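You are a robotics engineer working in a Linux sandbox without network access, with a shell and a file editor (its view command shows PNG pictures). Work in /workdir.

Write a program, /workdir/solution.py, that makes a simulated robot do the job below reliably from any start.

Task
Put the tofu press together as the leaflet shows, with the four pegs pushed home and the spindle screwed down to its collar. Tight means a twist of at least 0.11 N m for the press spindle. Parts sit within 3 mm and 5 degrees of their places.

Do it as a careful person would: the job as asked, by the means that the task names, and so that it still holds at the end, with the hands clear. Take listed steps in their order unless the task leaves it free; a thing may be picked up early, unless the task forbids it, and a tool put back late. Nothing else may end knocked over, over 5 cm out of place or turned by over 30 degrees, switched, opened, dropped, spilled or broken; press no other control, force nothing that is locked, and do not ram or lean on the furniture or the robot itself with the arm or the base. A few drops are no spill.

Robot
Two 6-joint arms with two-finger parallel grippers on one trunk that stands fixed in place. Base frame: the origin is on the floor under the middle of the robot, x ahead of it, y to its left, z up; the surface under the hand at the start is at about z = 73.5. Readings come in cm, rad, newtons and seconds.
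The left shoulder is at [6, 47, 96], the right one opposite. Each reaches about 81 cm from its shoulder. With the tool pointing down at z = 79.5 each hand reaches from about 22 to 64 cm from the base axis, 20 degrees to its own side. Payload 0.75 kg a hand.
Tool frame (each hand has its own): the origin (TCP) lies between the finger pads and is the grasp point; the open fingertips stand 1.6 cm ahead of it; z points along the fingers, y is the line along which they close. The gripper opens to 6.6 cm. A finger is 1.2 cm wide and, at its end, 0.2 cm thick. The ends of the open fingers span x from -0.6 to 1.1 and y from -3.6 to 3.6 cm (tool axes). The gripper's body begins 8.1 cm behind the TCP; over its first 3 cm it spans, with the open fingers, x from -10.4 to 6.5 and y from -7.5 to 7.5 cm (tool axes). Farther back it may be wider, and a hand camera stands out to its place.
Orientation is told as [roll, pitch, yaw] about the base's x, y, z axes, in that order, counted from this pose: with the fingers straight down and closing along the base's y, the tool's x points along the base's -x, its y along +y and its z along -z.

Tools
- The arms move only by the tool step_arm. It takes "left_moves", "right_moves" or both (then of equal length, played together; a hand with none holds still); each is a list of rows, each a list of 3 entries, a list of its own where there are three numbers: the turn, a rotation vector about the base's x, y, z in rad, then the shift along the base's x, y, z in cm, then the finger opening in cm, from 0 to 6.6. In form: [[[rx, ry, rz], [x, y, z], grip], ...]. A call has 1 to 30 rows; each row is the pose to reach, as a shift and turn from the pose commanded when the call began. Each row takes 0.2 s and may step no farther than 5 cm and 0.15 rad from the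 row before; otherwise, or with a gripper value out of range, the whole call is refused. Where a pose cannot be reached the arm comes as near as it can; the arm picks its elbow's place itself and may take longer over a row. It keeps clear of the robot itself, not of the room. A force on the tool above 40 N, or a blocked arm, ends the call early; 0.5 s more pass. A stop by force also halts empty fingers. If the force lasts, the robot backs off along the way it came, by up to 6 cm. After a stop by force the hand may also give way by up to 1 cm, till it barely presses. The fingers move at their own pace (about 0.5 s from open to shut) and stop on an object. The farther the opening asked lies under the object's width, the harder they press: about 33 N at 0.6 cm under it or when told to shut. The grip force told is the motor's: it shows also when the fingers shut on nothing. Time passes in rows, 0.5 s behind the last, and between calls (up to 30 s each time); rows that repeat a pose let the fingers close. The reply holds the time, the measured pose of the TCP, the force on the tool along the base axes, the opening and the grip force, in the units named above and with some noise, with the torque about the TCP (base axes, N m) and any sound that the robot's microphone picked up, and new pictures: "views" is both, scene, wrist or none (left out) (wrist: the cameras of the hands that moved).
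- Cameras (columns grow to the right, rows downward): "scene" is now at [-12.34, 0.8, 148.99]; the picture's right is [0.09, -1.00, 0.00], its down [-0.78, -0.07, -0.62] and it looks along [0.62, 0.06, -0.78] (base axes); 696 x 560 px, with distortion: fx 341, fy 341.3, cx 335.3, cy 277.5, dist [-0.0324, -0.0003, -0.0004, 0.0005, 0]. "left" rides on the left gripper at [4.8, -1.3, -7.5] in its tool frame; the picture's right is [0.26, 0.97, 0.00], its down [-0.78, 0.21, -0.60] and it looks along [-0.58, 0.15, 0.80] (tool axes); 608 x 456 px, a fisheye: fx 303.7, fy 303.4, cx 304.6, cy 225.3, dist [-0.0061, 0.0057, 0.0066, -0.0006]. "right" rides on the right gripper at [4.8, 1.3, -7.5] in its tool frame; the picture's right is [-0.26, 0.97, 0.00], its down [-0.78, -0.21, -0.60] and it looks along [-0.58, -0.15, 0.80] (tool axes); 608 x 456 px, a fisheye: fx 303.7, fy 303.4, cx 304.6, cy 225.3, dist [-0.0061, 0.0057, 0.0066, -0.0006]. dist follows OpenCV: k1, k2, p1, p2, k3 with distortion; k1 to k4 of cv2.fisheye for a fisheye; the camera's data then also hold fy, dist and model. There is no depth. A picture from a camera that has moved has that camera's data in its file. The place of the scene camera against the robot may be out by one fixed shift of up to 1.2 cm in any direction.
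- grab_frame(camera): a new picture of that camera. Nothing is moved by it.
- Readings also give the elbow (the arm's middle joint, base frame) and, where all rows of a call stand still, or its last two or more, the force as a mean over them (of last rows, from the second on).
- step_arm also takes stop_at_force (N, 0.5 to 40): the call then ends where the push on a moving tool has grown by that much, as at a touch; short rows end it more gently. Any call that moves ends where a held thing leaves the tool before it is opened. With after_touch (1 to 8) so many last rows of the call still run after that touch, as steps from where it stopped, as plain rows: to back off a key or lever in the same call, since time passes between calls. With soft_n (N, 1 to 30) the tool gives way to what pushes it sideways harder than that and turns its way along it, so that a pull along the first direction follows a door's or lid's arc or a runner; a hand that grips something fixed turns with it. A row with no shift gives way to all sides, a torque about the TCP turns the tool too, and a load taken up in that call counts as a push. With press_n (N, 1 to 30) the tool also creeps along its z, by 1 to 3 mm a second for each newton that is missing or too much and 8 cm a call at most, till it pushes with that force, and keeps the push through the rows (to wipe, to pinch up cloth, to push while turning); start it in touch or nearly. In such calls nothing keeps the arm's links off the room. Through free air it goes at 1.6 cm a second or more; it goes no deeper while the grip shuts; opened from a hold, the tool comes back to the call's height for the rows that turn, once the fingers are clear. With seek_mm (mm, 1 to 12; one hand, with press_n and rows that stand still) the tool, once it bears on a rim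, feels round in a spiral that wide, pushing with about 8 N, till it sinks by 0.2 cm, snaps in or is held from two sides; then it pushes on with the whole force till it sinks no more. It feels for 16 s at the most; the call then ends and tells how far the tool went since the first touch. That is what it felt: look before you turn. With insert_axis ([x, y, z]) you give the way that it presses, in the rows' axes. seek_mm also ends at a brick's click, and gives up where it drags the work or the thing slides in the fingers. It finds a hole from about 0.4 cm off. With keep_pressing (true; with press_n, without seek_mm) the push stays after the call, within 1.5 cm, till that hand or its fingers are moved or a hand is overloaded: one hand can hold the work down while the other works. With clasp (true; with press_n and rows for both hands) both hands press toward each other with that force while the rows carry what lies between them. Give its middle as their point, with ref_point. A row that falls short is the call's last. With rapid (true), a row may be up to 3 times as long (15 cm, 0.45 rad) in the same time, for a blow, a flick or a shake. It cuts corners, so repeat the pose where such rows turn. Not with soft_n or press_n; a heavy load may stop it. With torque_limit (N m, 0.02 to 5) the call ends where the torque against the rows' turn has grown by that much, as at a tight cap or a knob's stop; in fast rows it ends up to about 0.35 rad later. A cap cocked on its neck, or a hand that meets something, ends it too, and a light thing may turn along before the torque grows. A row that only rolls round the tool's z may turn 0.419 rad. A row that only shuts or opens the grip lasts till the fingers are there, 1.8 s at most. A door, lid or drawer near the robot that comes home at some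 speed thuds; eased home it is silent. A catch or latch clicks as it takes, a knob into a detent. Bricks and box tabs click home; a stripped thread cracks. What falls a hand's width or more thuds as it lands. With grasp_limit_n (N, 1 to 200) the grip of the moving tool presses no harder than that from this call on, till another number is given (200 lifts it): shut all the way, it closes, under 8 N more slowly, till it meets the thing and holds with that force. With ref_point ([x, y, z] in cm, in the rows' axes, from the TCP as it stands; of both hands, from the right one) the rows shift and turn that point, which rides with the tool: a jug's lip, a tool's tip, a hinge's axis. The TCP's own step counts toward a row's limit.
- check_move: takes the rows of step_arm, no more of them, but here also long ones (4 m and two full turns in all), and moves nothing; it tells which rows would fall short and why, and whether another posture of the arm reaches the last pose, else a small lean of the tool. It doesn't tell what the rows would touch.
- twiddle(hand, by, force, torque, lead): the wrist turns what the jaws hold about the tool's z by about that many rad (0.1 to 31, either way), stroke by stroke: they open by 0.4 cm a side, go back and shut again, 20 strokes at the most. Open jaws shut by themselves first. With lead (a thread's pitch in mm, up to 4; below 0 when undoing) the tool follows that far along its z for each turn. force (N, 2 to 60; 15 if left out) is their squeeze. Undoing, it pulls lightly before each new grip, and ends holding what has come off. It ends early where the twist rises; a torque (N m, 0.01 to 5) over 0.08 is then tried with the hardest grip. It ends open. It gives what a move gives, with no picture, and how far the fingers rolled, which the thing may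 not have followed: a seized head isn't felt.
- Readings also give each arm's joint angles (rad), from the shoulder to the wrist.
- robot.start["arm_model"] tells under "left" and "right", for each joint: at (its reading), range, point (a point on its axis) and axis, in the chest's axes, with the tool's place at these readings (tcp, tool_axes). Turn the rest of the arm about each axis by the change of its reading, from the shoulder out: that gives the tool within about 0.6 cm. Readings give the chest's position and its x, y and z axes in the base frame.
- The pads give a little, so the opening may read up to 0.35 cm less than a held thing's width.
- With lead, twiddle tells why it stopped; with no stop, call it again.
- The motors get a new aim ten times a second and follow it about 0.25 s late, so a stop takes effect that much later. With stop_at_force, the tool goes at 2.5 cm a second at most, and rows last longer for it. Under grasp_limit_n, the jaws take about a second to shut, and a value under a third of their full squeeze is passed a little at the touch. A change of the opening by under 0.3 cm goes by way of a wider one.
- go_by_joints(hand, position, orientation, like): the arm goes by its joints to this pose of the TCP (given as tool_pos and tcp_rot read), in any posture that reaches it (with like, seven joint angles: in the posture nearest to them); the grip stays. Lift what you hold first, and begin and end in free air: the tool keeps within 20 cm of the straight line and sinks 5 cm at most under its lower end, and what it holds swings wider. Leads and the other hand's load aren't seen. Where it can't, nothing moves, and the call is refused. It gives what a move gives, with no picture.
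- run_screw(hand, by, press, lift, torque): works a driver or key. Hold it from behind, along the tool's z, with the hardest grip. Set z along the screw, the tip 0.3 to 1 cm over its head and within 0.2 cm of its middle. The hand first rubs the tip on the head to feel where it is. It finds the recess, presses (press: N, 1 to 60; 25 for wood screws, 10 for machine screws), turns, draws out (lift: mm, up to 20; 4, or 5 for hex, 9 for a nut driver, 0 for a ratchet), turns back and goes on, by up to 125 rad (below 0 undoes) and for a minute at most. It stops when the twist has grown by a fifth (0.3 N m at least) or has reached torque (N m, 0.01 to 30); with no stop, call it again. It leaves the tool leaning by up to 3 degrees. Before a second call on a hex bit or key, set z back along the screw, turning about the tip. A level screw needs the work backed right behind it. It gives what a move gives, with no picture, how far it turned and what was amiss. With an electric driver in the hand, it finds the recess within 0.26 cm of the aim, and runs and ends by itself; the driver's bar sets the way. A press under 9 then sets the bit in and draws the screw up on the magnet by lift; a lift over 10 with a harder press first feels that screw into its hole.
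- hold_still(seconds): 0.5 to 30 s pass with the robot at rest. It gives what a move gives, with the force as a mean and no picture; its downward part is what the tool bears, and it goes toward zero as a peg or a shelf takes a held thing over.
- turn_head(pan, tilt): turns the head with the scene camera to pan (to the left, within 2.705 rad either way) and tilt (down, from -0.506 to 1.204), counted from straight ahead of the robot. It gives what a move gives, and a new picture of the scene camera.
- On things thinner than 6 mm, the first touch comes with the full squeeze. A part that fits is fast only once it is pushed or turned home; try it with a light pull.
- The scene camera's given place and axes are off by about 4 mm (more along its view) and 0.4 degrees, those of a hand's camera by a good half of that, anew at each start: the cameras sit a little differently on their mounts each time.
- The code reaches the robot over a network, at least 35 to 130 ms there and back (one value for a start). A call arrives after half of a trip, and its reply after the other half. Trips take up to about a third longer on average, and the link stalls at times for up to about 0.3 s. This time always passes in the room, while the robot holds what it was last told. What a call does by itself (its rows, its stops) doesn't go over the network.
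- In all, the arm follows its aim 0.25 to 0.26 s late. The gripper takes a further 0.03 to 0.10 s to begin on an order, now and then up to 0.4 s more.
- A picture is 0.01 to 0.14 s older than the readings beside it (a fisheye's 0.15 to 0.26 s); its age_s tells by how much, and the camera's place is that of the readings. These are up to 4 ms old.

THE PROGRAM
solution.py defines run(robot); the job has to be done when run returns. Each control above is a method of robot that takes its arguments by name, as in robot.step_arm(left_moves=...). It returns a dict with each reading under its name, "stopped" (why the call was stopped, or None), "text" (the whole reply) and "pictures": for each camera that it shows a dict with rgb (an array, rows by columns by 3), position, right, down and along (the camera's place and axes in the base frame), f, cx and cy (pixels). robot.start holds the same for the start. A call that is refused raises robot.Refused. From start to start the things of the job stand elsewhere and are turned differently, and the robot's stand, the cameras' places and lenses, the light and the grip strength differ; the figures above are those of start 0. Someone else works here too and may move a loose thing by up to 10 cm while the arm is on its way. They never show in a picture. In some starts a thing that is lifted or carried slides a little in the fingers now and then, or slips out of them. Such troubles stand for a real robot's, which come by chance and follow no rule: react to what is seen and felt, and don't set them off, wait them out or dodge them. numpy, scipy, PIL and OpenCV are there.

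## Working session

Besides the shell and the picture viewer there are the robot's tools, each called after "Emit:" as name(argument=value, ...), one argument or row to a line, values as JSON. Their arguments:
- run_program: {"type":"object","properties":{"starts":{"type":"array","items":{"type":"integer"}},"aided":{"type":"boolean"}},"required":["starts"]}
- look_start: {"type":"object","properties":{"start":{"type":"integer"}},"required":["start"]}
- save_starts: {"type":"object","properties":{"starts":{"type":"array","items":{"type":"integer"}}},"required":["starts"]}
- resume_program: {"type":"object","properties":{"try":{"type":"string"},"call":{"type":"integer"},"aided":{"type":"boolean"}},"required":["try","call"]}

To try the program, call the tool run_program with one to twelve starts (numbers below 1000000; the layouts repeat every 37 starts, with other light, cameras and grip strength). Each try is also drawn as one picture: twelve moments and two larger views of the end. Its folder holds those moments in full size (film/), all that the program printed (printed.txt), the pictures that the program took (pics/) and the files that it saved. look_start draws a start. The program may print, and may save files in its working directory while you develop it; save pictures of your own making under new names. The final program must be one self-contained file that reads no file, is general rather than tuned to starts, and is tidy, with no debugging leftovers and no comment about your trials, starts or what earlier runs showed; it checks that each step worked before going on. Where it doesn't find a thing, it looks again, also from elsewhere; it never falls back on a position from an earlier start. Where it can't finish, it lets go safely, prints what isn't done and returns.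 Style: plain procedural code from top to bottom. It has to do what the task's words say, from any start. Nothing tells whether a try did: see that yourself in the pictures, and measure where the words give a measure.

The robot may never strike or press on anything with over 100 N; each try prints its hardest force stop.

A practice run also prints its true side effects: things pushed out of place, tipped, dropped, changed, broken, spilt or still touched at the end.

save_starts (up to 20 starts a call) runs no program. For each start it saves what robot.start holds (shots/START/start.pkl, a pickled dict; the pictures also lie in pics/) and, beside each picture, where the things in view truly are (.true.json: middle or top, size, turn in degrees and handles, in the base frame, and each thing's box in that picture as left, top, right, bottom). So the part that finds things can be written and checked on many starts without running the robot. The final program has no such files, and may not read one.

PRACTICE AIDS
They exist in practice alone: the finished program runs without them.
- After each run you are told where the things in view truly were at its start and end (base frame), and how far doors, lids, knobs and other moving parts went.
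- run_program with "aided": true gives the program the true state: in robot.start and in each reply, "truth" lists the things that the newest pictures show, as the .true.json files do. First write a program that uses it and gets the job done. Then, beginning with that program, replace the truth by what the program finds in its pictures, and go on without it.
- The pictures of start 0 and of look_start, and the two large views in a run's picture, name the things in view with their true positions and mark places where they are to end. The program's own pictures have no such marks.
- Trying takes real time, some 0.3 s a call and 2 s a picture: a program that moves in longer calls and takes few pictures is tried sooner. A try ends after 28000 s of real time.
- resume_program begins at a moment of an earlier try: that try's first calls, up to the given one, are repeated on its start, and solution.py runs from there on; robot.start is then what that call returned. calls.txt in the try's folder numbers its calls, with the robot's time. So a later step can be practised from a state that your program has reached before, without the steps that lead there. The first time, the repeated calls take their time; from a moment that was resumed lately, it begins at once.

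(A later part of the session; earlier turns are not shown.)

```bash
cd /workdir; cat src/70_task.py
```

```text
# ---------------------------------------------------------------- the leaflet

def job(label, kind, seat, depth, tips, guides=(), floor=0.0):
    """One part to fit.

    It goes in along its own -z toward its seat in the bed's axes, from the height at which its
    tips meet their holes (depth) to the one at which pushing ends (floor). Guides are the
    earlier jobs whose parts it goes into or onto, one for each tip. Tries counts how often it
    has had to be pushed again.
    """
    return dict(label=label, kind=kind, seat=seat, depth=depth, hover=depth + 2.6, floor=floor,
                tips=np.array(tips, float), guides=guides, tries=0)


def leaflet():
    ends, origin, level = (("left", -1), ("right", 1)), [(0, 0, 0)], turn(X, PI / 2)
    jobs = [job(f"{end} upright", "upright", shift((a * SOCKET_X, 0, PLATE)), 3.6, [(-1.5, 0, 0), (1.5, 0, 0)])
            for end, a in ends]
    jobs += [job(f"lower {end} peg", "peg", shift((a * SOCKET_X, PEG_SHANK - 1.84, PLATE + LOWER_HOLE)) @ level,
                 PEG_SHANK, origin) for end, a in ends]
    jobs += [job(f"{end} slat", "slat", shift((a * SLAT_X, 0, PLATE)), 1.05, [(0, -2.2, 0), (0, 2.2, 0)])
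             for end, a in ends]
    jobs += [job(f"{end} long side", "long side", shift((0, b * LONG_Y, PLATE)), 0.7, [(-4.5, 0, 0), (4.5, 0, 0)])
             for end, b in (("far", 1), ("near", -1))]
    jobs += [job(f"{end} short side", "short side", shift((a * SHORT_X, 0, PLATE)) @ turn(Z, PI / 2), 6.0,
                 [(-LONG_Y, 0, 1.5), (LONG_Y, 0, 1.5)], ("near long side", "far long side")) for end, a in ends]
    jobs += [job("lid", "lid", shift((0, 0, PLATE + 1.6)), 4.4, [(-5.8, 0, 0), (5.8, 0, 0)],
                 ("left short side", "right short side")),
             job("block", "block", shift((0, 0, PLATE + 5.8)), 1.0, origin, ("lid",)),
             job("beam", "beam", shift((0, 0, PLATE + SHOULDER_Z)), 4.6, [(-SOCKET_X, 0, 0), (SOCKET_X, 0, 0)],
                 ("left upright", "right upright"))]
    jobs += [job(f"upper {end} peg", "peg", shift((a * SOCKET_X, PEG_SHANK - 1.8, PLATE + UPPER_HOLE)) @ level,
                 PEG_SHANK - 0.8, origin, (f"{end} upright",)) for end, a in ends]
    return jobs + [job("spindle", "spindle", shift((0, 0, PLATE + SHOULDER_Z + BEAM_TOP - COLLAR_Z)), COLLAR_Z,
                       origin, ("beam",), COLLAR_Z - THREAD_Z)]


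JOBS = {entry["label"]: entry for entry in leaflet()}
# Once a part of the second kind is in, those of the first kind can no longer leave their places.
HELD_DOWN_BY = {"upright": "slat", "slat": "lid", "long side": "short side", "short side": "lid", "lid": "block",
                "block": "spindle", "beam": "spindle"}


def job_for(name):
    """The next job that takes a part of this kind."""
    return min((entry for entry in JOBS.values() if entry["kind"] == PARTS[name]), key=lambda entry: entry["label"] in FITTED)


def nearest_twin(name, pose):
    """Of the poses in which a part looks the same, the one nearest to how it is turned now."""
    twins = pose @ symmetries(name)
    return twins[np.argmax((twins[:, :3, :3] * pose_of(name)[:3, :3]).sum((1, 2)))]


def seat_of(job):
    return bed_frame() @ job["seat"]


def goal_of(job):
    """A job's seat, shifted and turned by as much as its guides stand off theirs."""
    seat, tips, moved = seat_of(job), job["tips"], []
    if not job["guides"] or any(FITTED.get(label) not in PARENT for label in job["guides"]):
        return seat
    for tip, label in zip(tips, job["guides"]):
        name = FITTED[label]
        moved.append(at(inv(seat) @ pose_of(name) @ inv(nearest_twin(name, seat_of(JOBS[label]))) @ seat, tip[None])[0])
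    span = moved[-1] - moved[0]
    return seat @ shift(np.mean(moved - tips, 0) * [1, 1, len(moved) == 1]) @ turn(Z, np.arctan2(span[Y], span[X]))


def tip_errors(name, job):
    """Where a part's tips are, counted from where they are to end, in the axes of its goal."""
    return at(inv(nearest_twin(name, goal_of(job))) @ pose_of(name), job["tips"]) - job["tips"]


def misfit(name, job):
    """How high a part stands over its goal, how far its tips are off sideways, and how far it leans."""
    off = tip_errors(name, job)
    return off[:, Z].mean(), norm(off[:, :2]).max(), np.arccos(np.clip(goal_of(job)[:3, Z] @ pose_of(name)[:3, Z], -1, 1))


def is_started(name, job):
    height, aside, lean = misfit(name, job)
    return -1.5 < height < job["depth"] - 0.3 and aside < 0.6 and lean < 0.25


def is_home(name, job, slack=0.0):
    """Whether a part is down in its place; the spindle only has to be down on its thread."""
    height, _, lean = misfit(name, job)
    allowed = {"spindle": 0.3, "peg": 0.13}.get(job["kind"], 0.18) + slack
    return is_started(name, job) and height < job["floor"] + allowed and (lean < 0.065 + slack / 4 or job["kind"] == "peg")


# ---------------------------------------------------------------- handling parts

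def grip(robot, hand, name, grasp, width):
    """Shut the fingers on a part and check that they have it."""
    set_grip(robot, hand, 0)
    loosen(name, [0.08, 0.3, 0.08, 0.1, 0.02, 0.1], pose_of(hand) @ shift(PAD))
    if not width - 0.6 < ARMS[hand]["width"] < width + 0.3:
        set_grip(robot, hand, jaw_opening(hand, name, pose_of(hand), max(width, ARMS[hand]["width"])))
        raise RuntimeError(f"the {hand} hand missed the {PARTS[name]}")
    ARMS[hand]["holding"] = width
    attach(name, hand)
    slid = to_step(LOCAL[name] @ grasp) * [1, 0, 1, 0, 1, 0]
    constrain(hand, name, grasp @ inv(from_step(slid)), [9, 0.04, 9, 0.015, 9, 0.015])


def reach_for(robot, hand, name, grasp, width):
    """Bring the open fingers round a part, making sure on the way that it is still there."""
    planned = pose_of(name) @ grasp
    cameras = HANDS if PARENT[name] in HANDS else [hand]

    def check():
        moved = to_step(inv(planned) @ pose_of(name) @ grasp)
        if norm(moved[:3]) > 1.5 or norm(moved[3:]) > 0.25:
            raise RuntimeError(f"the {PARTS[name]} has moved")

    travel(robot, hand, joints_for(hand, planned @ shift((0, 0, -STANDOFF))), jaw_opening(hand, name, planned, width))
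    if not is_seen(look(robot, cameras, held_by(OTHER[hand]))[1], name) and PARENT[name] == "mat" and name != "bed":
        lose(name)
        raise RuntimeError(f"the {PARTS[name]} is no longer where it was")
    check()
    settle(robot, hand, pose_of(name) @ grasp @ shift((0, 0, -3.3)), planned[:3, Z], 0.2)
    glide(robot, hand, pose_of(name) @ grasp @ shift((0, 0, -1.1)))
    look(robot, cameras)
    check()
    glide(robot, hand, pose_of(name) @ grasp, 0.6, 0.4)
    if norm((pose_of(hand) - pose_of(name) @ grasp)[:3, 3]) > 0.18:
        glide(robot, hand, pose_of(name) @ grasp, learning=0)


def take(robot, hand, name, grasp, width):
    reach_for(robot, hand, name, grasp, width)
    grip(robot, hand, name, grasp, width)


def back_off(robot, hand, name):
    """Open the fingers round a part and draw the hand away."""
    back = -pose_of(hand)[:3, Z]
    set_grip(robot, hand, jaw_opening(hand, name, pose_of(hand), ARMS[hand]["holding"]))
    get_clear(robot, hand, [back, unit(back + UP), UP])


def let_go(robot, name, support):
    """Leave a part to a support, and look at how it stands."""
    hand = PARENT[name]
    attach(name, support)
    back_off(robot, hand, name)
    loosen(name, 1.5 * JOLT)
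    shaken(hand)
    look(robot, doubted=name)


def shaken(hand):
    """Allow for what a hand's push may have done to its load, to the bed, and to the parts within their play."""
    may_slip(hand, 1)
    loosen("bed", JOLT * FLAT)
    for name in bodies():
        if PARENT[name] == "bed":
            loosen(name, JOLT * [1, 1, 0.3, 0.5, 0.5, 0.5] * (1 if LOCAL[name][Z, 3] > 3 else 0.3))
            if name in SEATS:
                free = 9 * (PARTS[name] in ("peg", "spindle"))
                constrain(name, "bed", SEATS[name], [0.3, 0.3, 0.2 + free, 0.08, 0.08, 0.08 + free])


def put_down(robot, name):
    """Set a held part down on a free spot of the mat."""
    hand = PARENT[name]
    draw_out(robot, hand)
    get_clear(robot, hand, [UP])
    pose = plan_rest(job_for(name), hand, name, inv(LOCAL[name]), ARMS[hand]["holding"])[1]
    if pose is None:
        raise RuntimeError(f"there is no room to set the {PARTS[name]} down")
    travel(robot, hand, joints_for(hand, shift(4 * UP) @ pose @ inv(LOCAL[name])))
    look(robot, [hand], name)
    settle(robot, hand, shift(UP) @ pose @ inv(LOCAL[name]), -UP, 0.25)
    glide(robot, hand, shift(-0.3 * UP) @ pose @ inv(LOCAL[name]), 0.4, 0)
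    let_go(robot, name, "mat")


def hand_over(robot, name, job, variety):
    """Pass a part to the other hand, in a grasp that suits the job or one from which it can be passed back.

    Failing both, it is passed in any grasp or set down, by turns.
    """
    giver, (tools, widths, penalties) = PARENT[name], GRASPS[PARTS[name]]

    def plan(costs):
        return best_handover(name, giver, inv(LOCAL[name])[None], [ARMS[giver]["holding"]], np.zeros(1), costs)[2:]

    taken, pose = plan(final_costs(OTHER[giver], name, job))
    if pose is None:
        taken, pose = plan(relay_costs(OTHER[giver], name, job))
    suits = pose is not None
    if not suits and variety % 2:
        taken, pose = plan(penalties)
    if pose is None:
        put_down(robot, name)
    else:
        travel(robot, giver, joints_for(giver, pose @ inv(LOCAL[name])))
        take(robot, OTHER[giver], name, tools[taken], widths[taken[1]])
        back_off(robot, giver, name)
    if not suits:
        raise RuntimeError("the grasp does not suit yet")


def slide(robot, name, hand, grasp, width, steps):
    """Slide a part over the mat: gripped or, with no width, under the fingertips."""
    reach_for(robot, hand, name, grasp, width)
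    if width:
        set_grip(robot, hand, 0)
    poses = pose_of(name) @ steps[[0, *range(len(steps))]]
    follow(robot, hand, joints_for(hand, shift(-UP * (width == 0)) @ poses @ grasp), 0)
    put(name, "mat", poses[-1], RESTING)
    ARMS[hand]["holding"] = width
    back_off(robot, hand, name)
    survey(robot)


def make_way(robot, names, suits, variety):
    """Set aside the neighbour that keeps a test from holding for one of some parts, or slide that part to where it holds.

    If neither helps, the neighbours go one by one, the nearest first.
    """
    nearer = np.vstack([at(pose_of(name), model(name)["points"]) for name in names]) - (1, 0, 0)
    gaps = {other: body_distance(other, at(inv(pose_of(other)), nearer)).min()
            for other in bodies()[2:] if other not in names and PARENT[other] == "mat"}
    near = [other for other in sorted(gaps, key=gaps.get) if gaps[other] < 12 and PARTS[other] not in RACK_SLOTS]
    if any(set_aside(robot, other, variety) for other in near if without(other, lambda: any(map(suits, names)))):
        return
    for name in names:
        plan = plan_slide(name, lambda: suits(name)) if name == "bed" or is_flat(name) else None
        if plan:
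            return slide(robot, name, *plan)
    if near[variety:]:
        set_aside(robot, near[variety], variety)
    raise RuntimeError(f"the {PARTS[names[0]]} is out of reach")


def set_aside(robot, name, variety):
    """Move a part to a free spot within reach; False if that cannot be done.

    Jaws that come askew either turn the part square as they shut or hold it by its corners.
    """
    picks = {hand: easiest_pick(name, hand, variety) for hand in HANDS}
    costs = {hand: plan_rest(job_for(name), hand, name, *pick[:2])[0] for hand, pick in picks.items() if pick}
    if min(costs.values(), default=np.inf) == np.inf:
        return False
    hand = min(costs, key=costs.get)
    grasp, width, skewed = picks[hand]
    reach_for(robot, hand, name, skewed, width + min(1.2, 4 * norm(to_step(inv(grasp) @ skewed)[3:])))
    set_grip(robot, hand, 0)
    if ARMS[hand]["width"] < width + 0.15:
        LOCAL[name] = LOCAL[name] @ skewed @ inv(grasp)
    else:
        grasp, width = skewed, min(ARMS[hand]["width"], width + 1.5)
    grip(robot, hand, name, grasp, width)
    put_down(robot, name)
    return True


def is_flat(name):
    return len(symmetries(name)) == 2 and np.ptp(at(pose_of(name), model(name)["points"])[:, Z]) < 3.2


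def draw_bed_near(robot, job, variety):
    """Take a step toward having the bed within reach of both arms; True once it is."""
    if bed_excess() < (5 if "far long side" in FITTED else 1 if FITTED else 0):
        return True
    plan = plan_slide("bed", lambda: bed_excess() < -1 and pose_of("bed")[X, 3] < WORK_SPOT[X, 3] + 2)
    if plan:
        slide(robot, "bed", *plan)
    else:
        make_way(robot, ["bed"], lambda name: bed_excess() < -0.5, variety)
    return False


def is_shut_off(name):
    """Whether the press, as it stands when a part's turn comes, keeps both hands from that part."""
    state, spare = remember(), [other for other in PARTS if other != name]
    for earlier in JOBS.values():
        other = next((other for other in spare if PARTS[other] == earlier["kind"]), None)
        if other is None:
            break
        spare.remove(other)
        put(other, "bed", seat_of(earlier), JOLT)
    grippable = is_grippable(name)
    restore(state)
    return not grippable


def fetch_early(robot, job, variety):
    """Take a step toward having a part where it can be picked up when its turn comes; True once it is."""
    name = job["label"]
    job["tries"] += 1
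    if name not in PARENT or job["tries"] > 3 or not is_shut_off(name):
        return True
    if not set_aside(robot, name, variety):
        make_way(robot, [name], is_grippable, variety)
    return False


# ---------------------------------------------------------------- fitting parts

def tool_at(name, job, height, aside=(0, 0)):
    """The tool's pose that holds a part at a height over its goal."""
    return nearest_twin(name, goal_of(job)) @ shift((*aside, height)) @ inv(LOCAL[name])


def watch(robot, name, job, anew):
    """Bring the free hand's camera to where it sees a part meet its place; anew, from another side."""
    hand = PARENT[name]
    tips, mouth = at(pose_of(name), job["tips"]), at(goal_of(job), job["tips"] + (0, 0, job["depth"]))
    own = at(pose_of(name), model(name)["points"])
    press = np.vstack([at(pose_of(other), model(other)["points"]) for other in ["bed", *FITTED.values()]])
    groups = [points[np.argsort(norm(points - spot))[:count]] for points, spots, count in
              ((own, tips, 50), (press, mouth, 80)) for spot in spots]
    seated = tool_at(name, job, 0)
    sweep = joints_for(hand, np.array([pose_of(hand), seated, seated @ shift((0, 0, -STANDOFF))]))
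    lines = [mouth.mean(0) - pose_of(each + " camera")[:3, 3] for each in (HANDS if anew else [hand])]
    q = plan_view(OTHER[hand], groups, (16, 20, 25, 32), (0.4, 0.65, 0.9, 1.15), sweep, lines)
    travel(robot, OTHER[hand], parking(OTHER[hand]) if q is None else q)


def line_up(robot, name, job, aside):
< truncated lines 327-357 >
..."
    hand, twin = PARENT[name], nearest_twin(name, goal_of(job))
    aside = -0.06 * twin[Z, :2]  # a level push rises a little as it sets off
    line_up(robot, name, job, aside)
    follow(robot, hand, approach(name, job, aside)[-1:], 0)
    for _ in range(5):
        error = tip_errors(name, job).mean(0)
        if error[Z] < job["depth"] - 0.2:
            break
        aside = np.clip(0.5 * aside - 0.3 * error[:2] + RANDOM.normal(0, 0.04, 2), -0.2, 0.2)
        far, near, there, beyond = approach(name, job, aside)
        follow(robot, hand, [there, near, far, far, near, *np.linspace(there, beyond, 4)], 0)
    look_after_push(robot, name)
    if not is_started(name, job):
        rub(robot, name, job)
        look_after_push(robot, name)


def push_home(robot, name, job):
    """Push a started part on in steps, rubbing it free where it sticks; True if it can then be let go.

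    That is so when it is home, when the hand itself has met something, or when it sticks deep in.
    """
    hand, level, stalls, aside = PARENT[name], job["kind"] == "peg", 0, np.zeros(2)
    while stalls < 4 and is_started(name, job):
        before = misfit(name, job)[0]
        step = 1.0 if level or before > job["depth"] - 1.1 else 1.6
        aim = max(job["floor"] - (0.2 if level else 0.4), before - step) - (0.05 if level else 0.1) * stalls
        glide(robot, hand, tool_at(name, job, aim, aside), 0.6, 0)
        look_after_push(robot, name)
        if aim < job["floor"] - 0.15 and is_home(name, job, 0.3 if level else 0.1 + 0.06 * stalls):
            return True
        error = tip_errors(name, job).mean(0)
        if not level:
            aside = np.clip(aside - 0.7 * (error - error.clip(-0.08, 0.08))[:2], -0.4, 0.4)
        if before - error[Z] < 0.35:
            if clearance(hand, posture(hand), ARMS[hand]["width"], name) < -0.05:
                return is_started(name, job)
            stalls += 1
            rub(robot, name, job, aside)
            look_after_push(robot, name)
    return is_started(name, job) and misfit(name, job)[0] < 0.4 * job["depth"]


def draw_out(robot, hand):
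    """Draw a hand's load straight back if it is in or at the mouth of its place; a fitted part is let go."""
    name = held_by(hand)
    if name in SEATS:
        let_go(robot, name, "bed")
    elif name:
        job = job_for(name)
        height, aside, _ = misfit(name, job)
        if -2 < height < job["depth"] + 0.6 and aside < 2.5:
            glide(robot, hand, shift((job["depth"] + 1.2 - height) * pose_of(name)[:3, Z]) @ pose_of(hand), learning=0)
            look_after_push(robot, name)


def look_closely(robot, name):
    """Look at a part on the bed from nearby and square to the way it goes in."""
    hand = "left" if pose_of(name)[Y, 3] > pose_of("bed")[Y, 3] - 3 else "right"
    points = at(pose_of(name), model(name)["points"])
    look_at(robot, hand, points, 9 + np.ptp(points, axis=0).max(), [pose_of(name)[:3, Z]] * 3)
    loosen(name, JOLT)
    look(robot, [hand], name)


def poke(robot, name, job):
    """Push a started peg home with the fingertips, which leave it again without dragging it."""
    hand, tool = plan_poke(name, job)

    def tool_before(height):
        return goal_of(job) @ shift((0, 0, height)) @ tool

    travel(robot, hand, joints_for(hand, tool_before(misfit(name, job)[0] + POKE_RUN)), POKE_OPENING)
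    look(robot, [hand])
    for gap in (1.9, 0.9):
        glide(robot, hand, tool_before(misfit(name, job)[0] + gap), 0.6)
    look(robot, [hand])
    for _ in range(3):
        short = (inv(goal_of(job)) @ pose_of(hand) @ inv(tool))[Z, 3]
        if short > 0.03:
            glide(robot, hand, tool_before(-0.25 - short * (short < 0.4)), 0.25, 0)
    LOCAL[name] = LOCAL[name] @ shift((0, 0, -misfit(name, job)[0]))
    glide(robot, hand, tool_before(0.6), 0.15, 0)
    glide(robot, hand, tool_before(POKE_RUN))
    shaken(hand)
    look_closely(robot, name)


def centre(robot, name, job):
    """Nudge the lid, by its handle or by the block on it, to the middle of its play in the mould."""
    hand, aim = PARENT[name], (inv(seat_of(job)) @ goal_of(job))[:3, 3] * [1, 1, 0]
    for _ in range(5):
        off = (inv(seat_of(job)) @ pose_of(name))[:3, 3] * [1, 1, 0]
        if norm(off) < 0.1:
            break
        aim = np.clip(aim - 0.7 * off, -0.4, 0.4)
        glide(robot, hand, nearest_twin(name, seat_of(job) @ shift(aim)) @ inv(LOCAL[name]), learning=0)
        shaken(hand)
        look(robot)


def place(robot, name, job):
    """Push a part home from over its place, and let go."""
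    for attempt in range(4):
        watch(robot, name, job, attempt > 0)
        look(robot, doubted=name)
        if not is_started(name, job):
            if hover_pose(name, job) is None:
                raise RuntimeError("it has slid too far in the fingers")
            start_in(robot, name, job)
        if push_home(robot, name, job):
            if job["kind"] in ("lid", "block"):
                centre(robot, name, job)
            return let_go(robot, name, "bed")
        draw_out(robot, PARENT[name])
    raise RuntimeError("it does not go in")


def fit_part(robot, job, variety):
    """Take a job's next step from how things stand; True once its part is seen to be home."""
    spare = [name for name in PARTS if PARTS[name] == job["kind"] and name not in SEATS]
    known = [name for name in spare if name in PARENT]
    held = [name for name in known if PARENT[name] in HANDS]
    started = [name for name in known if is_started(name, job)]
    if held and held == started:
        place(robot, held[0], job)
    elif held:
        name, hand = held[0], PARENT[held[0]]
        get_clear(robot, hand, [UP])
        hover = hover_pose(name, job)
        if hover is None:
            hand_over(robot, name, job, variety)
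        else:
            travel(robot, hand, joints_for(hand, hover))
            place(robot, name, job)
    elif started and is_home(started[0], job, min(0.1, 0.03 * (variety + job["tries"]))):
        FITTED[job["label"]], SEATS[started[0]] = started[0], inv(pose_of("bed")) @ nearest_twin(started[0], seat_of(job))
        job["tries"] = 0
    elif started and job["kind"] == "peg" and variety % 3 < 2:
        job["tries"] += 1
        poke(robot, started[0], job)
    elif known and not started and not is_placeable(known[0], job):
        make_way(robot, ["bed"], lambda name: is_placeable(known[0], job), variety)
    elif known:
        job["tries"] += bool(started)
        pick = plan_pick(job, started or known, variety)
        if pick:
            take(robot, *pick)
        elif not any(set_aside(robot, name, variety) for name in started or known):
            make_way(robot, known, is_grippable, variety)
    else:
        survey(robot, variety)
        if not any(name in PARENT for name in spare):
            raise RuntimeError("it is not to be seen")
    return job["label"] in FITTED


# ---------------------------------------------------------------- screwing the spindle down

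SIXTH = PI / 3
PITCH = 0.5
TWIST = 0.2


def plan_stroke():
    """The hand that turns the spindle, its grasp on the knob, and how far it can turn in one stroke."""
    tools, widths, _ = GRASPS["spindle"]
    tools, options = tools[:, widths == KNOB_WIDTH].reshape(-1, 4, 4), []
    levels = pose_of("spindle") @ shift([(0, 0, 0), (0, 0, -misfit("spindle", JOBS["spindle"])[0])])
    for hand in HANDS:
        for sweep in (SIXTH, 2 * SIXTH):
            poses = [level @ turn(Z, -angle) for level in levels for angle in np.linspace(0, sweep, 4)]
            costs = holding_costs(hand, "spindle", poses, tools, WIDE - 0.6) + 3 / sweep
            options.append((costs.min(), hand, tools[costs.argmin()], sweep))
    cost, hand, grasp, sweep = min(options, key=lambda option: option[0])
    if cost == np.inf:
        raise RuntimeError("no hand can turn the spindle")
    return hand, grasp, sweep


def turn_left(end):
    """How far the spindle has still to turn, clockwise, to stand as at the end of a stroke."""
    return to_step(inv(pose_of("bed") @ end) @ pose_of("spindle"))[5]


def on_thread():
    """The spindle's pose, set upright in the middle of its hole."""
    goal = goal_of(JOBS["spindle"])
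    error = inv(goal) @ pose_of("spindle")
    return goal @ shift((0, 0, error[Z, 3])) @ turn(Z, np.arctan2(error[Y, X], error[X, X]))


def tighten(robot, job, variety):
    """Turn the spindle down by its knob, stroke by stroke, to the job's stop height or until it is tight on its collar."""
    hand, grasp, sweep = plan_stroke()
    travel(robot, OTHER[hand], parking(OTHER[hand]))
    reach_for(robot, hand, "spindle", grasp, KNOB_WIDTH)
    end, proof = inv(pose_of("bed")) @ on_thread() @ turn(Z, -sweep), 0
    for _ in range(40):
        height = misfit("spindle", job)[0]
        grip(robot, hand, "spindle", grasp, KNOB_WIDTH)
        pace = 0.12 if height > 0.15 + PITCH * sweep / (2 * PI) else 0.035
        angles = np.arange(pace, max(turn_left(end), 0.3) + pace / 2, pace)
        poses = on_thread() @ turn(Z, -angles) @ shift(np.outer(angles, (0, 0, -PITCH / (2 * PI))))
        stopped = follow(robot, hand, joints_for(hand, poses @ inv(LOCAL["spindle"])), 0, torque_limit=TWIST)
        attach("spindle", "bed")
        LOCAL["spindle"] = inv(pose_of("bed")) @ on_thread()
        set_grip(robot, hand, WIDE)
        loosen("spindle", [0.05, 0.05, 0.15, 0.01, 0.01, 0.08])
        loosen("bed", 3 * JOLT * FLAT)
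        look(robot, [hand])
        # Two stops on the twist, with the collar seen to be down, prove it tight.
        proof = proof + (1 if stopped else 0.3) if misfit("spindle", job)[0] < 0.2 else 0
        if proof >= 2 or misfit("spindle", job)[0] < job["stop_height"]:
            back_off(robot, hand, "spindle")
            return True
        back = SIXTH * int((sweep - turn_left(end)) / SIXTH + 0.3)
        LOCAL["spindle"] = LOCAL["spindle"] @ turn(Z, back)
        angles = np.linspace(back, 0, int(back / 0.13) + 2)
        follow(robot, hand, joints_for(hand, on_thread() @ turn(Z, -angles) @ grasp), 0.6)
        if norm((pose_of(hand) - on_thread() @ grasp)[:3, 3]) > 0.18:
            glide(robot, hand, on_thread() @ grasp, learning=0)
    raise RuntimeError("the spindle does not come down")


# ---------------------------------------------------------------- the whole job

def carry_on(robot, step, job):
    """Repeat a step until it reports success; after a setback, draw both hands clear and look round."""
    setbacks, clear = 0, True
    for attempt in range(30):
        try:
            if not clear:
                clear = True
                for hand in HANDS:
                    draw_out(robot, hand)
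                    get_clear(robot, hand, [UP] if held_by(hand) else [-pose_of(hand)[:3, Z], UP])
                if "bed" in PARENT:
                    look(robot, ["scene", *HANDS])
            if step(robot, job, setbacks + attempt // 8):
                return True
        except (RuntimeError, LookupError, ValueError, robot.Refused) as setback:
            print(f"{job['label']}: {setback}")
            setbacks, clear = setbacks + 1, False
            if setbacks > 7:
                break
    return False


def is_in_place(label):
    """Whether a job's part has been fitted and, as far as the estimate tells, still is."""
    held_down = any(PARTS[name] == HELD_DOWN_BY.get(JOBS[label]["kind"]) for name in SEATS)
    return label in FITTED and (held_down or is_home(FITTED[label], JOBS[label], slack=0.14))


def inspect(robot, job, variety):
    """Look closely at a fitted part, and count it as loose again if it is not home."""
    name = FITTED[job["label"]]
    look_closely(robot, name)
    if not is_home(name, job, slack=0.04):
        del FITTED[job["label"]], SEATS[name]
    return True


def work_through(robot):
    """Fit, in the leaflet's order, whatever is not in place; True if every part then is."""
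    for _ in range(3 * len(JOBS)):
        job = next((job for label, job in JOBS.items() if not is_in_place(label)), None)
        if job is None:
            break
        if job["label"] in FITTED:
            carry_on(robot, inspect, job)
        else:
            carry_on(robot, draw_bed_near, job)
            if not carry_on(robot, fit_part, job):
                break
    return len(FITTED) == len(JOBS)


def secure_pegs(robot, job, variety):
    """Go round the pegs, the upper ones first, pushing home any that has worked out, until all four are seen home."""
    sound = 0
    for peg in 3 * [entry for entry in JOBS.values() if entry["kind"] == "peg"][::-1]:
        name, sound = FITTED[peg["label"]], sound + 1
        look_closely(robot, name)
        for slack in (0.025, 0.08):
            if is_started(name, peg) and not is_home(name, peg, slack + 0.02 * variety):
                poke(robot, name, peg)
                sound = 1
        if sound == 4:
            break
    return True


def withdraw(robot, job, variety):
    """Set down whatever is still held, in the end on what lies right below, and take both hands clear."""
    for hand in HANDS:
        if held_by(hand) and variety < 3:
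            put_down(robot, held_by(hand))
        elif held_by(hand):
            tools = shift(np.outer(np.arange(0, 40, 0.3), -UP)) @ pose_of(hand)
            q = joints_for(hand, tools)
            glide(robot, hand, tools[np.argmax((room(hand, q, ARMS[hand]["width"]) < 0) | (leeway(q) < -0.05))], learning=0)
            let_go(robot, held_by(hand), "mat")
    for hand in HANDS:
        travel(robot, hand, parking(hand))
    return True


def find_all(robot, job, variety):
    """Find the parts; while one is missing, look twice more from elsewhere."""
    if not job["tries"]:
        get_bearings(robot)
    survey(robot, 2 * job["tries"])
    job["tries"] += 1
    return not unknown_parts() or job["tries"] > 2


def assemble(robot):
    """Fit all parts and screw the spindle down; True if it is tight.

    Screwing rocks the pegs loose, so they are seen to before the last turn and after it.
    """
    carry_on(robot, draw_bed_near, dict(label="making room"))
    for name in PARTS:
        if name != "bed" and PARTS[name] not in RACK_SLOTS:
            carry_on(robot, fetch_early, dict(label=name, tries=0))
    tight = False
    if work_through(robot):
        for stop_height in (0.45, -np.inf):
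            tight = carry_on(robot, tighten, dict(JOBS["spindle"], stop_height=stop_height))
            carry_on(robot, secure_pegs, dict(label="securing the pegs"))
    return tight


def run(robot):
    begin_estimate(robot.start)
    begin_arms()
    tight = carry_on(robot, find_all, dict(label="finding the parts", tries=0)) and assemble(robot)
    carry_on(robot, withdraw, dict(label="withdrawing"))
    left = [label for label in JOBS if not is_in_place(label)] + ([] if tight else ["screwing the spindle down"])
    print("Not done: " + ", ".join(left) if left else "The press is put together.")
```

```bash
cd /workdir; cat dev/tail.py; echo ------; cat dev/cap.py; echo -----; cat dev/sm.py; cat dev/jd.py
```

```text
# ================= DEV ONLY =================
import pickle, time, traceback, copy, os, sys, builtins
cv2.setNumThreads(1)
np.set_printoptions(precision=2, suppress=True, linewidth=200)
DEV = dict(n=0, t=0, job=None, pics=0, truth={}, resume=None, stop=None)
def dlog(*a):
    with open('log.txt', 'a') as f: builtins.print(f"{DEV['n']:4d} {DEV['t']:6.1f}", *a, file=f)
def ddump(fn, o):
    with open(fn, 'ab') as f: pickle.dump(o, f)
def print(*a):
    dlog('PRINT', *a)
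    if sys.exc_info()[0] and not issubclass(sys.exc_info()[0], RuntimeError): dlog(traceback.format_exc())
    if 'ot done' in str(a[0]): builtins.print(*a)
def dstate():
    p, l, c = remember()
    return dict(parent=p, local=l, cov=c, arms=copy.deepcopy(ARMS), fitted=dict(FITTED), seats=dict(SEATS), n=DEV['n'], job=DEV['job'])
class Spy:
    def __init__(s, r): s.r = r; s.start = r.start; s.Refused = r.Refused
    def __getattr__(s, k):
        def call(**kw):
            o = getattr(s.r, k)(**kw); DEV['n'] += 1; DEV['t'] = o.get('t', DEV['t']); DEV['o'] = o if 't' in o else DEV.get('o')
            ddump('calls.pkl', dict(n=DEV['n'], k=k, kw=kw, who=sys._getframe(1).f_code.co_name, arms=copy.deepcopy(ARMS), r={a: b for a, b in o.items() if a != 'pictures'}))
            for c, p in (o.get('pictures') or {}).items():
                os.makedirs('p', exist_ok=True)
                pickle.dump(dict(cam=c, pic=dict(p, rgb=cv2.imencode('.jpg', p['rgb'][:, :, ::-1], [1, 96, cv2.IMWRITE_JPEG_SAMPLING_FACTOR, cv2.IMWRITE_JPEG_SAMPLING_FACTOR_444])[1]), state=dstate(), truth=o.get('truth')), open(f"p/{DEV['n']:04d}.pkl", 'wb'))
            for l in o.get('text', '').split('\n'):
                if 'stops so far' not in l and any(w in l.lower() for w in ('sound', 'heard', 'micro', 'reach', 'stop', 'short', 'clear')): dlog('TEXT', l[:300])
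            return o
        return call
def _wrap(name, after):
    f = globals()[name]
    def g(*a, **k):
        t = time.process_time(); o = f(*a, **k); after(o, time.process_time() - t, *a, **k); return o
    globals()[name] = g
def _mis():
    j = JOBS.get(DEV['job']); o = ''
    for n in PARTS:
        if j and n in PARENT and 'bed' in PARENT and PARTS[n] == j['kind'] and PARENT[n] != 'mat' and (n not in FITTED.values() or n == 'spindle'):
            e = to_step(inv(nearest_twin(n, goal_of(j))) @ pose_of(n))
            if norm(e[:3]) < 12: o += f" mis{e[:3]}{np.degrees(e[3:]).round(1)}"
    return o
def _follow(st, t, robot, hand, path, *a, **k):
    e = pose_of(hand)[:3, 3] - tool_pose(hand, np.array(path[-1]))[:3, 3]; f = sys._getframe(2); o = DEV['o']
    dlog(f"{f.f_back.f_code.co_name}.{f.f_code.co_name} {hand[0]} n{len(path)} e{e} F{o[hand + '_force']} M{o[hand + '_ft_torque']} w{o[hand + '_grip_width']}" + _mis() + (' STOPPED' if st else ''))
def _look(o, t, robot, *a, **k):
    q = o[1]; j = JOBS.get(DEV['job'])
    dlog('LOOK', ''.join(p['camera'][0] for p in o[0]), f'{t:.1f}s', ' '.join(f"{n}:{a:.0f}/{b:.2f}" for n, (a, b) in q.items() if a > 8 and (b < .55 or n == 'bed' or j and PARTS.get(n) == j['kind'])), 'bed', to_step(LOCAL['bed'])[[0, 1, 5]] * [1, 1, 57.3] if 'bed' in PARENT else '', _mis())
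_wrap('follow', _follow); _wrap('look', _look)
_wrap('regain', lambda o, t, name, *a: dlog('REGAIN', name, o))
_wrap('grip', lambda o, t, robot, hand, name, grasp, width, *a: dlog('GRIP', hand, name, 'w', ARMS[hand]['width'], width, 'at', grasp[:3, 3], 'z', grasp[:3, 2], 'tilt', int(np.degrees(np.arccos(-pose_of(hand)[2, 2]))), 'off', to_step(LOCAL[name] @ grasp)))
_wrap('survey', lambda o, t, *a: dlog('SURVEY', f'{t:.1f}s', {n: pose_of(n)[:3, 3].round(1).tolist() + [round(float(pose_of(n)[2, 2]), 1)] for n in bodies()}, [LOCAL[h + ' joints'] * 1000 for h in HANDS]))
_wrap('slide', lambda o, t, robot, name, hand, g, w, steps: dlog('SLID', name, hand, to_step(steps[-1]), pose_of(name)[:3, 3], np.degrees(to_step(pose_of(name))[5]).round()))
_carry_on, _run = carry_on, run
def carry_on(robot, step, job):
    if step is draw_bed_near and bed_excess() < 1: return True
    if job['label'] == DEV['stop']: raise SystemError('stop')
    DEV['job'] = job['label']; dlog('JOB', step.__name__, job['label']); pickle.dump(dict(dstate(), t=DEV['t']), open(f"ck_{DEV['n']}.pkl", 'wb'))
    o = _carry_on(robot, step, job)
    if DEV.get('after'): DEV['after'](robot, step, job, o)
    return o
START = int(os.getcwd().split('start')[-1].split('_')[0]) if 'start' in os.getcwd() else -1
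def run(robot):
    spy = Spy(robot); t0 = time.time()
    try:
        if robot.start['t'] > 1:
            import glob
            cks = [pickle.load(open(f, 'rb')) for f in glob.glob('/workdir/dev/resume/*.pkl')]
            s = min(cks, key=lambda s: sum(norm(s['arms'][h]['read'] - read_joints(robot.start, h)) for h in HANDS))
            restore((s['parent'], s['local'], s['cov'])); FITTED.update(s['fitted']); SEATS.update(s['seats']); DEV['n'] = s['n']
            for h in HANDS: ARMS[h].update(s['arms'][h])
            (DEV['resume'] or assemble)(spy); carry_on(spy, withdraw, dict(label='withdrawing')); print('Not done:', [l for l in JOBS if not is_in_place(l)])
        else: _run(spy)
    except Exception:
        dlog(traceback.format_exc()); builtins.print(traceback.format_exc()[-150:])
    pickle.dump(dstate(), open('end.pkl', 'wb'))
    dlog('END', len(FITTED), f'wall {time.time() - t0:.0f} cpu {time.process_time():.0f}')
------
_send = send
def send(robot, *a, **k):
    if DEV['t'] > 2400 or time.process_time() > 600: raise SystemError('time')
    return _send(robot, *a, **k)
-----
"""compact trace of a run: one line per job"""
import re,sys,glob
for d in sys.argv[1:]:
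  for f in sorted(glob.glob(f'/workdir/runs/{d}/log.txt')):
    print('==',f.split('/')[-2]);o='';last=''
    for l in open(f):
        w=l.split()
        if len(w)<3 or not w[0].isdigit(): continue
        m=re.search(r'mis\[([^\]]*)\]',l);m=[float(x) for x in m[1].split()] if m else None
        if w[2]=='JOB':
            if not o.endswith(':'): print(o)
            o=f"{w[0]} t{float(w[1]):.0f} {w[3][:3]} {' '.join(w[4:])}:"
        elif w[2]=='GRIP': o+=' G'+w[3][0]+re.search(r'tilt (\d+)',l)[1]
        elif w[2]=='PRINT': o+=' !'+' '.join(w[3:]).split(':',1)[-1][:34].replace(' the ',' ')
        elif w[2]=='REGAIN' and w[-1]=='True' and '-r' in sys.argv: o+=' R'+w[3][:3]
        elif w[2]=='SLID': o+=' SLID'+w[3]
        elif w[2]=='END': o+=' '+' '.join(w[2:])
        elif w[2].startswith('line_up'): o+='.';last='L'
        elif w[2].endswith('start_in'): last='S'
        elif w[2].endswith('rub'): o+='~';last='r'
        elif w[2].startswith('push_home'): last='P'
        elif w[2].startswith('centre'): last='C'
        elif w[2].startswith('place.glide'): last='^'
        elif w[2].startswith('get_clear'): last='='
        elif w[2].endswith('tighten'): last='T'+'!'*(w[-1]=='STOPPED')
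        elif w[2]=='LOOK' and last:
            if m: o+=(f"{10*(m[0]**2+m[1]**2)**.5:.1f} " if last=='L' else f"{last}{m[2]:.2f} " if last!='^' else '^')
            last=''
    print(o)
"""end state as estimated"""
from dv import *
import glob
for d in sorted(glob.glob('/workdir/runs/'+sys.argv[1])):
    d=os.path.basename(d);state(d);o=[]
    for l,j in JOBS.items():
        if l not in FITTED: o.append(l+':MISSING');continue
        n=FITTED[l];S=nearest_twin(n,seat_of(j));P=model(n)['points'];c=((P.min(0)+P.max(0))/2)[None]
        e=norm(at(S,c)-at(pose_of(n),c))[0];a=np.degrees(np.arccos(min(1,S[:3,2]@pose_of(n)[:3,2])))
        if e>.15 or a>2 or j['kind']=='peg': o.append(f'{l}:{e:.2f}/{a:.1f}'+(f'({misfit(n,j)[0]:.2f}/{np.degrees(misfit(n,j)[2]):.1f})' if 'upper' in l else ''))
    print(d,' '.join(o))
```

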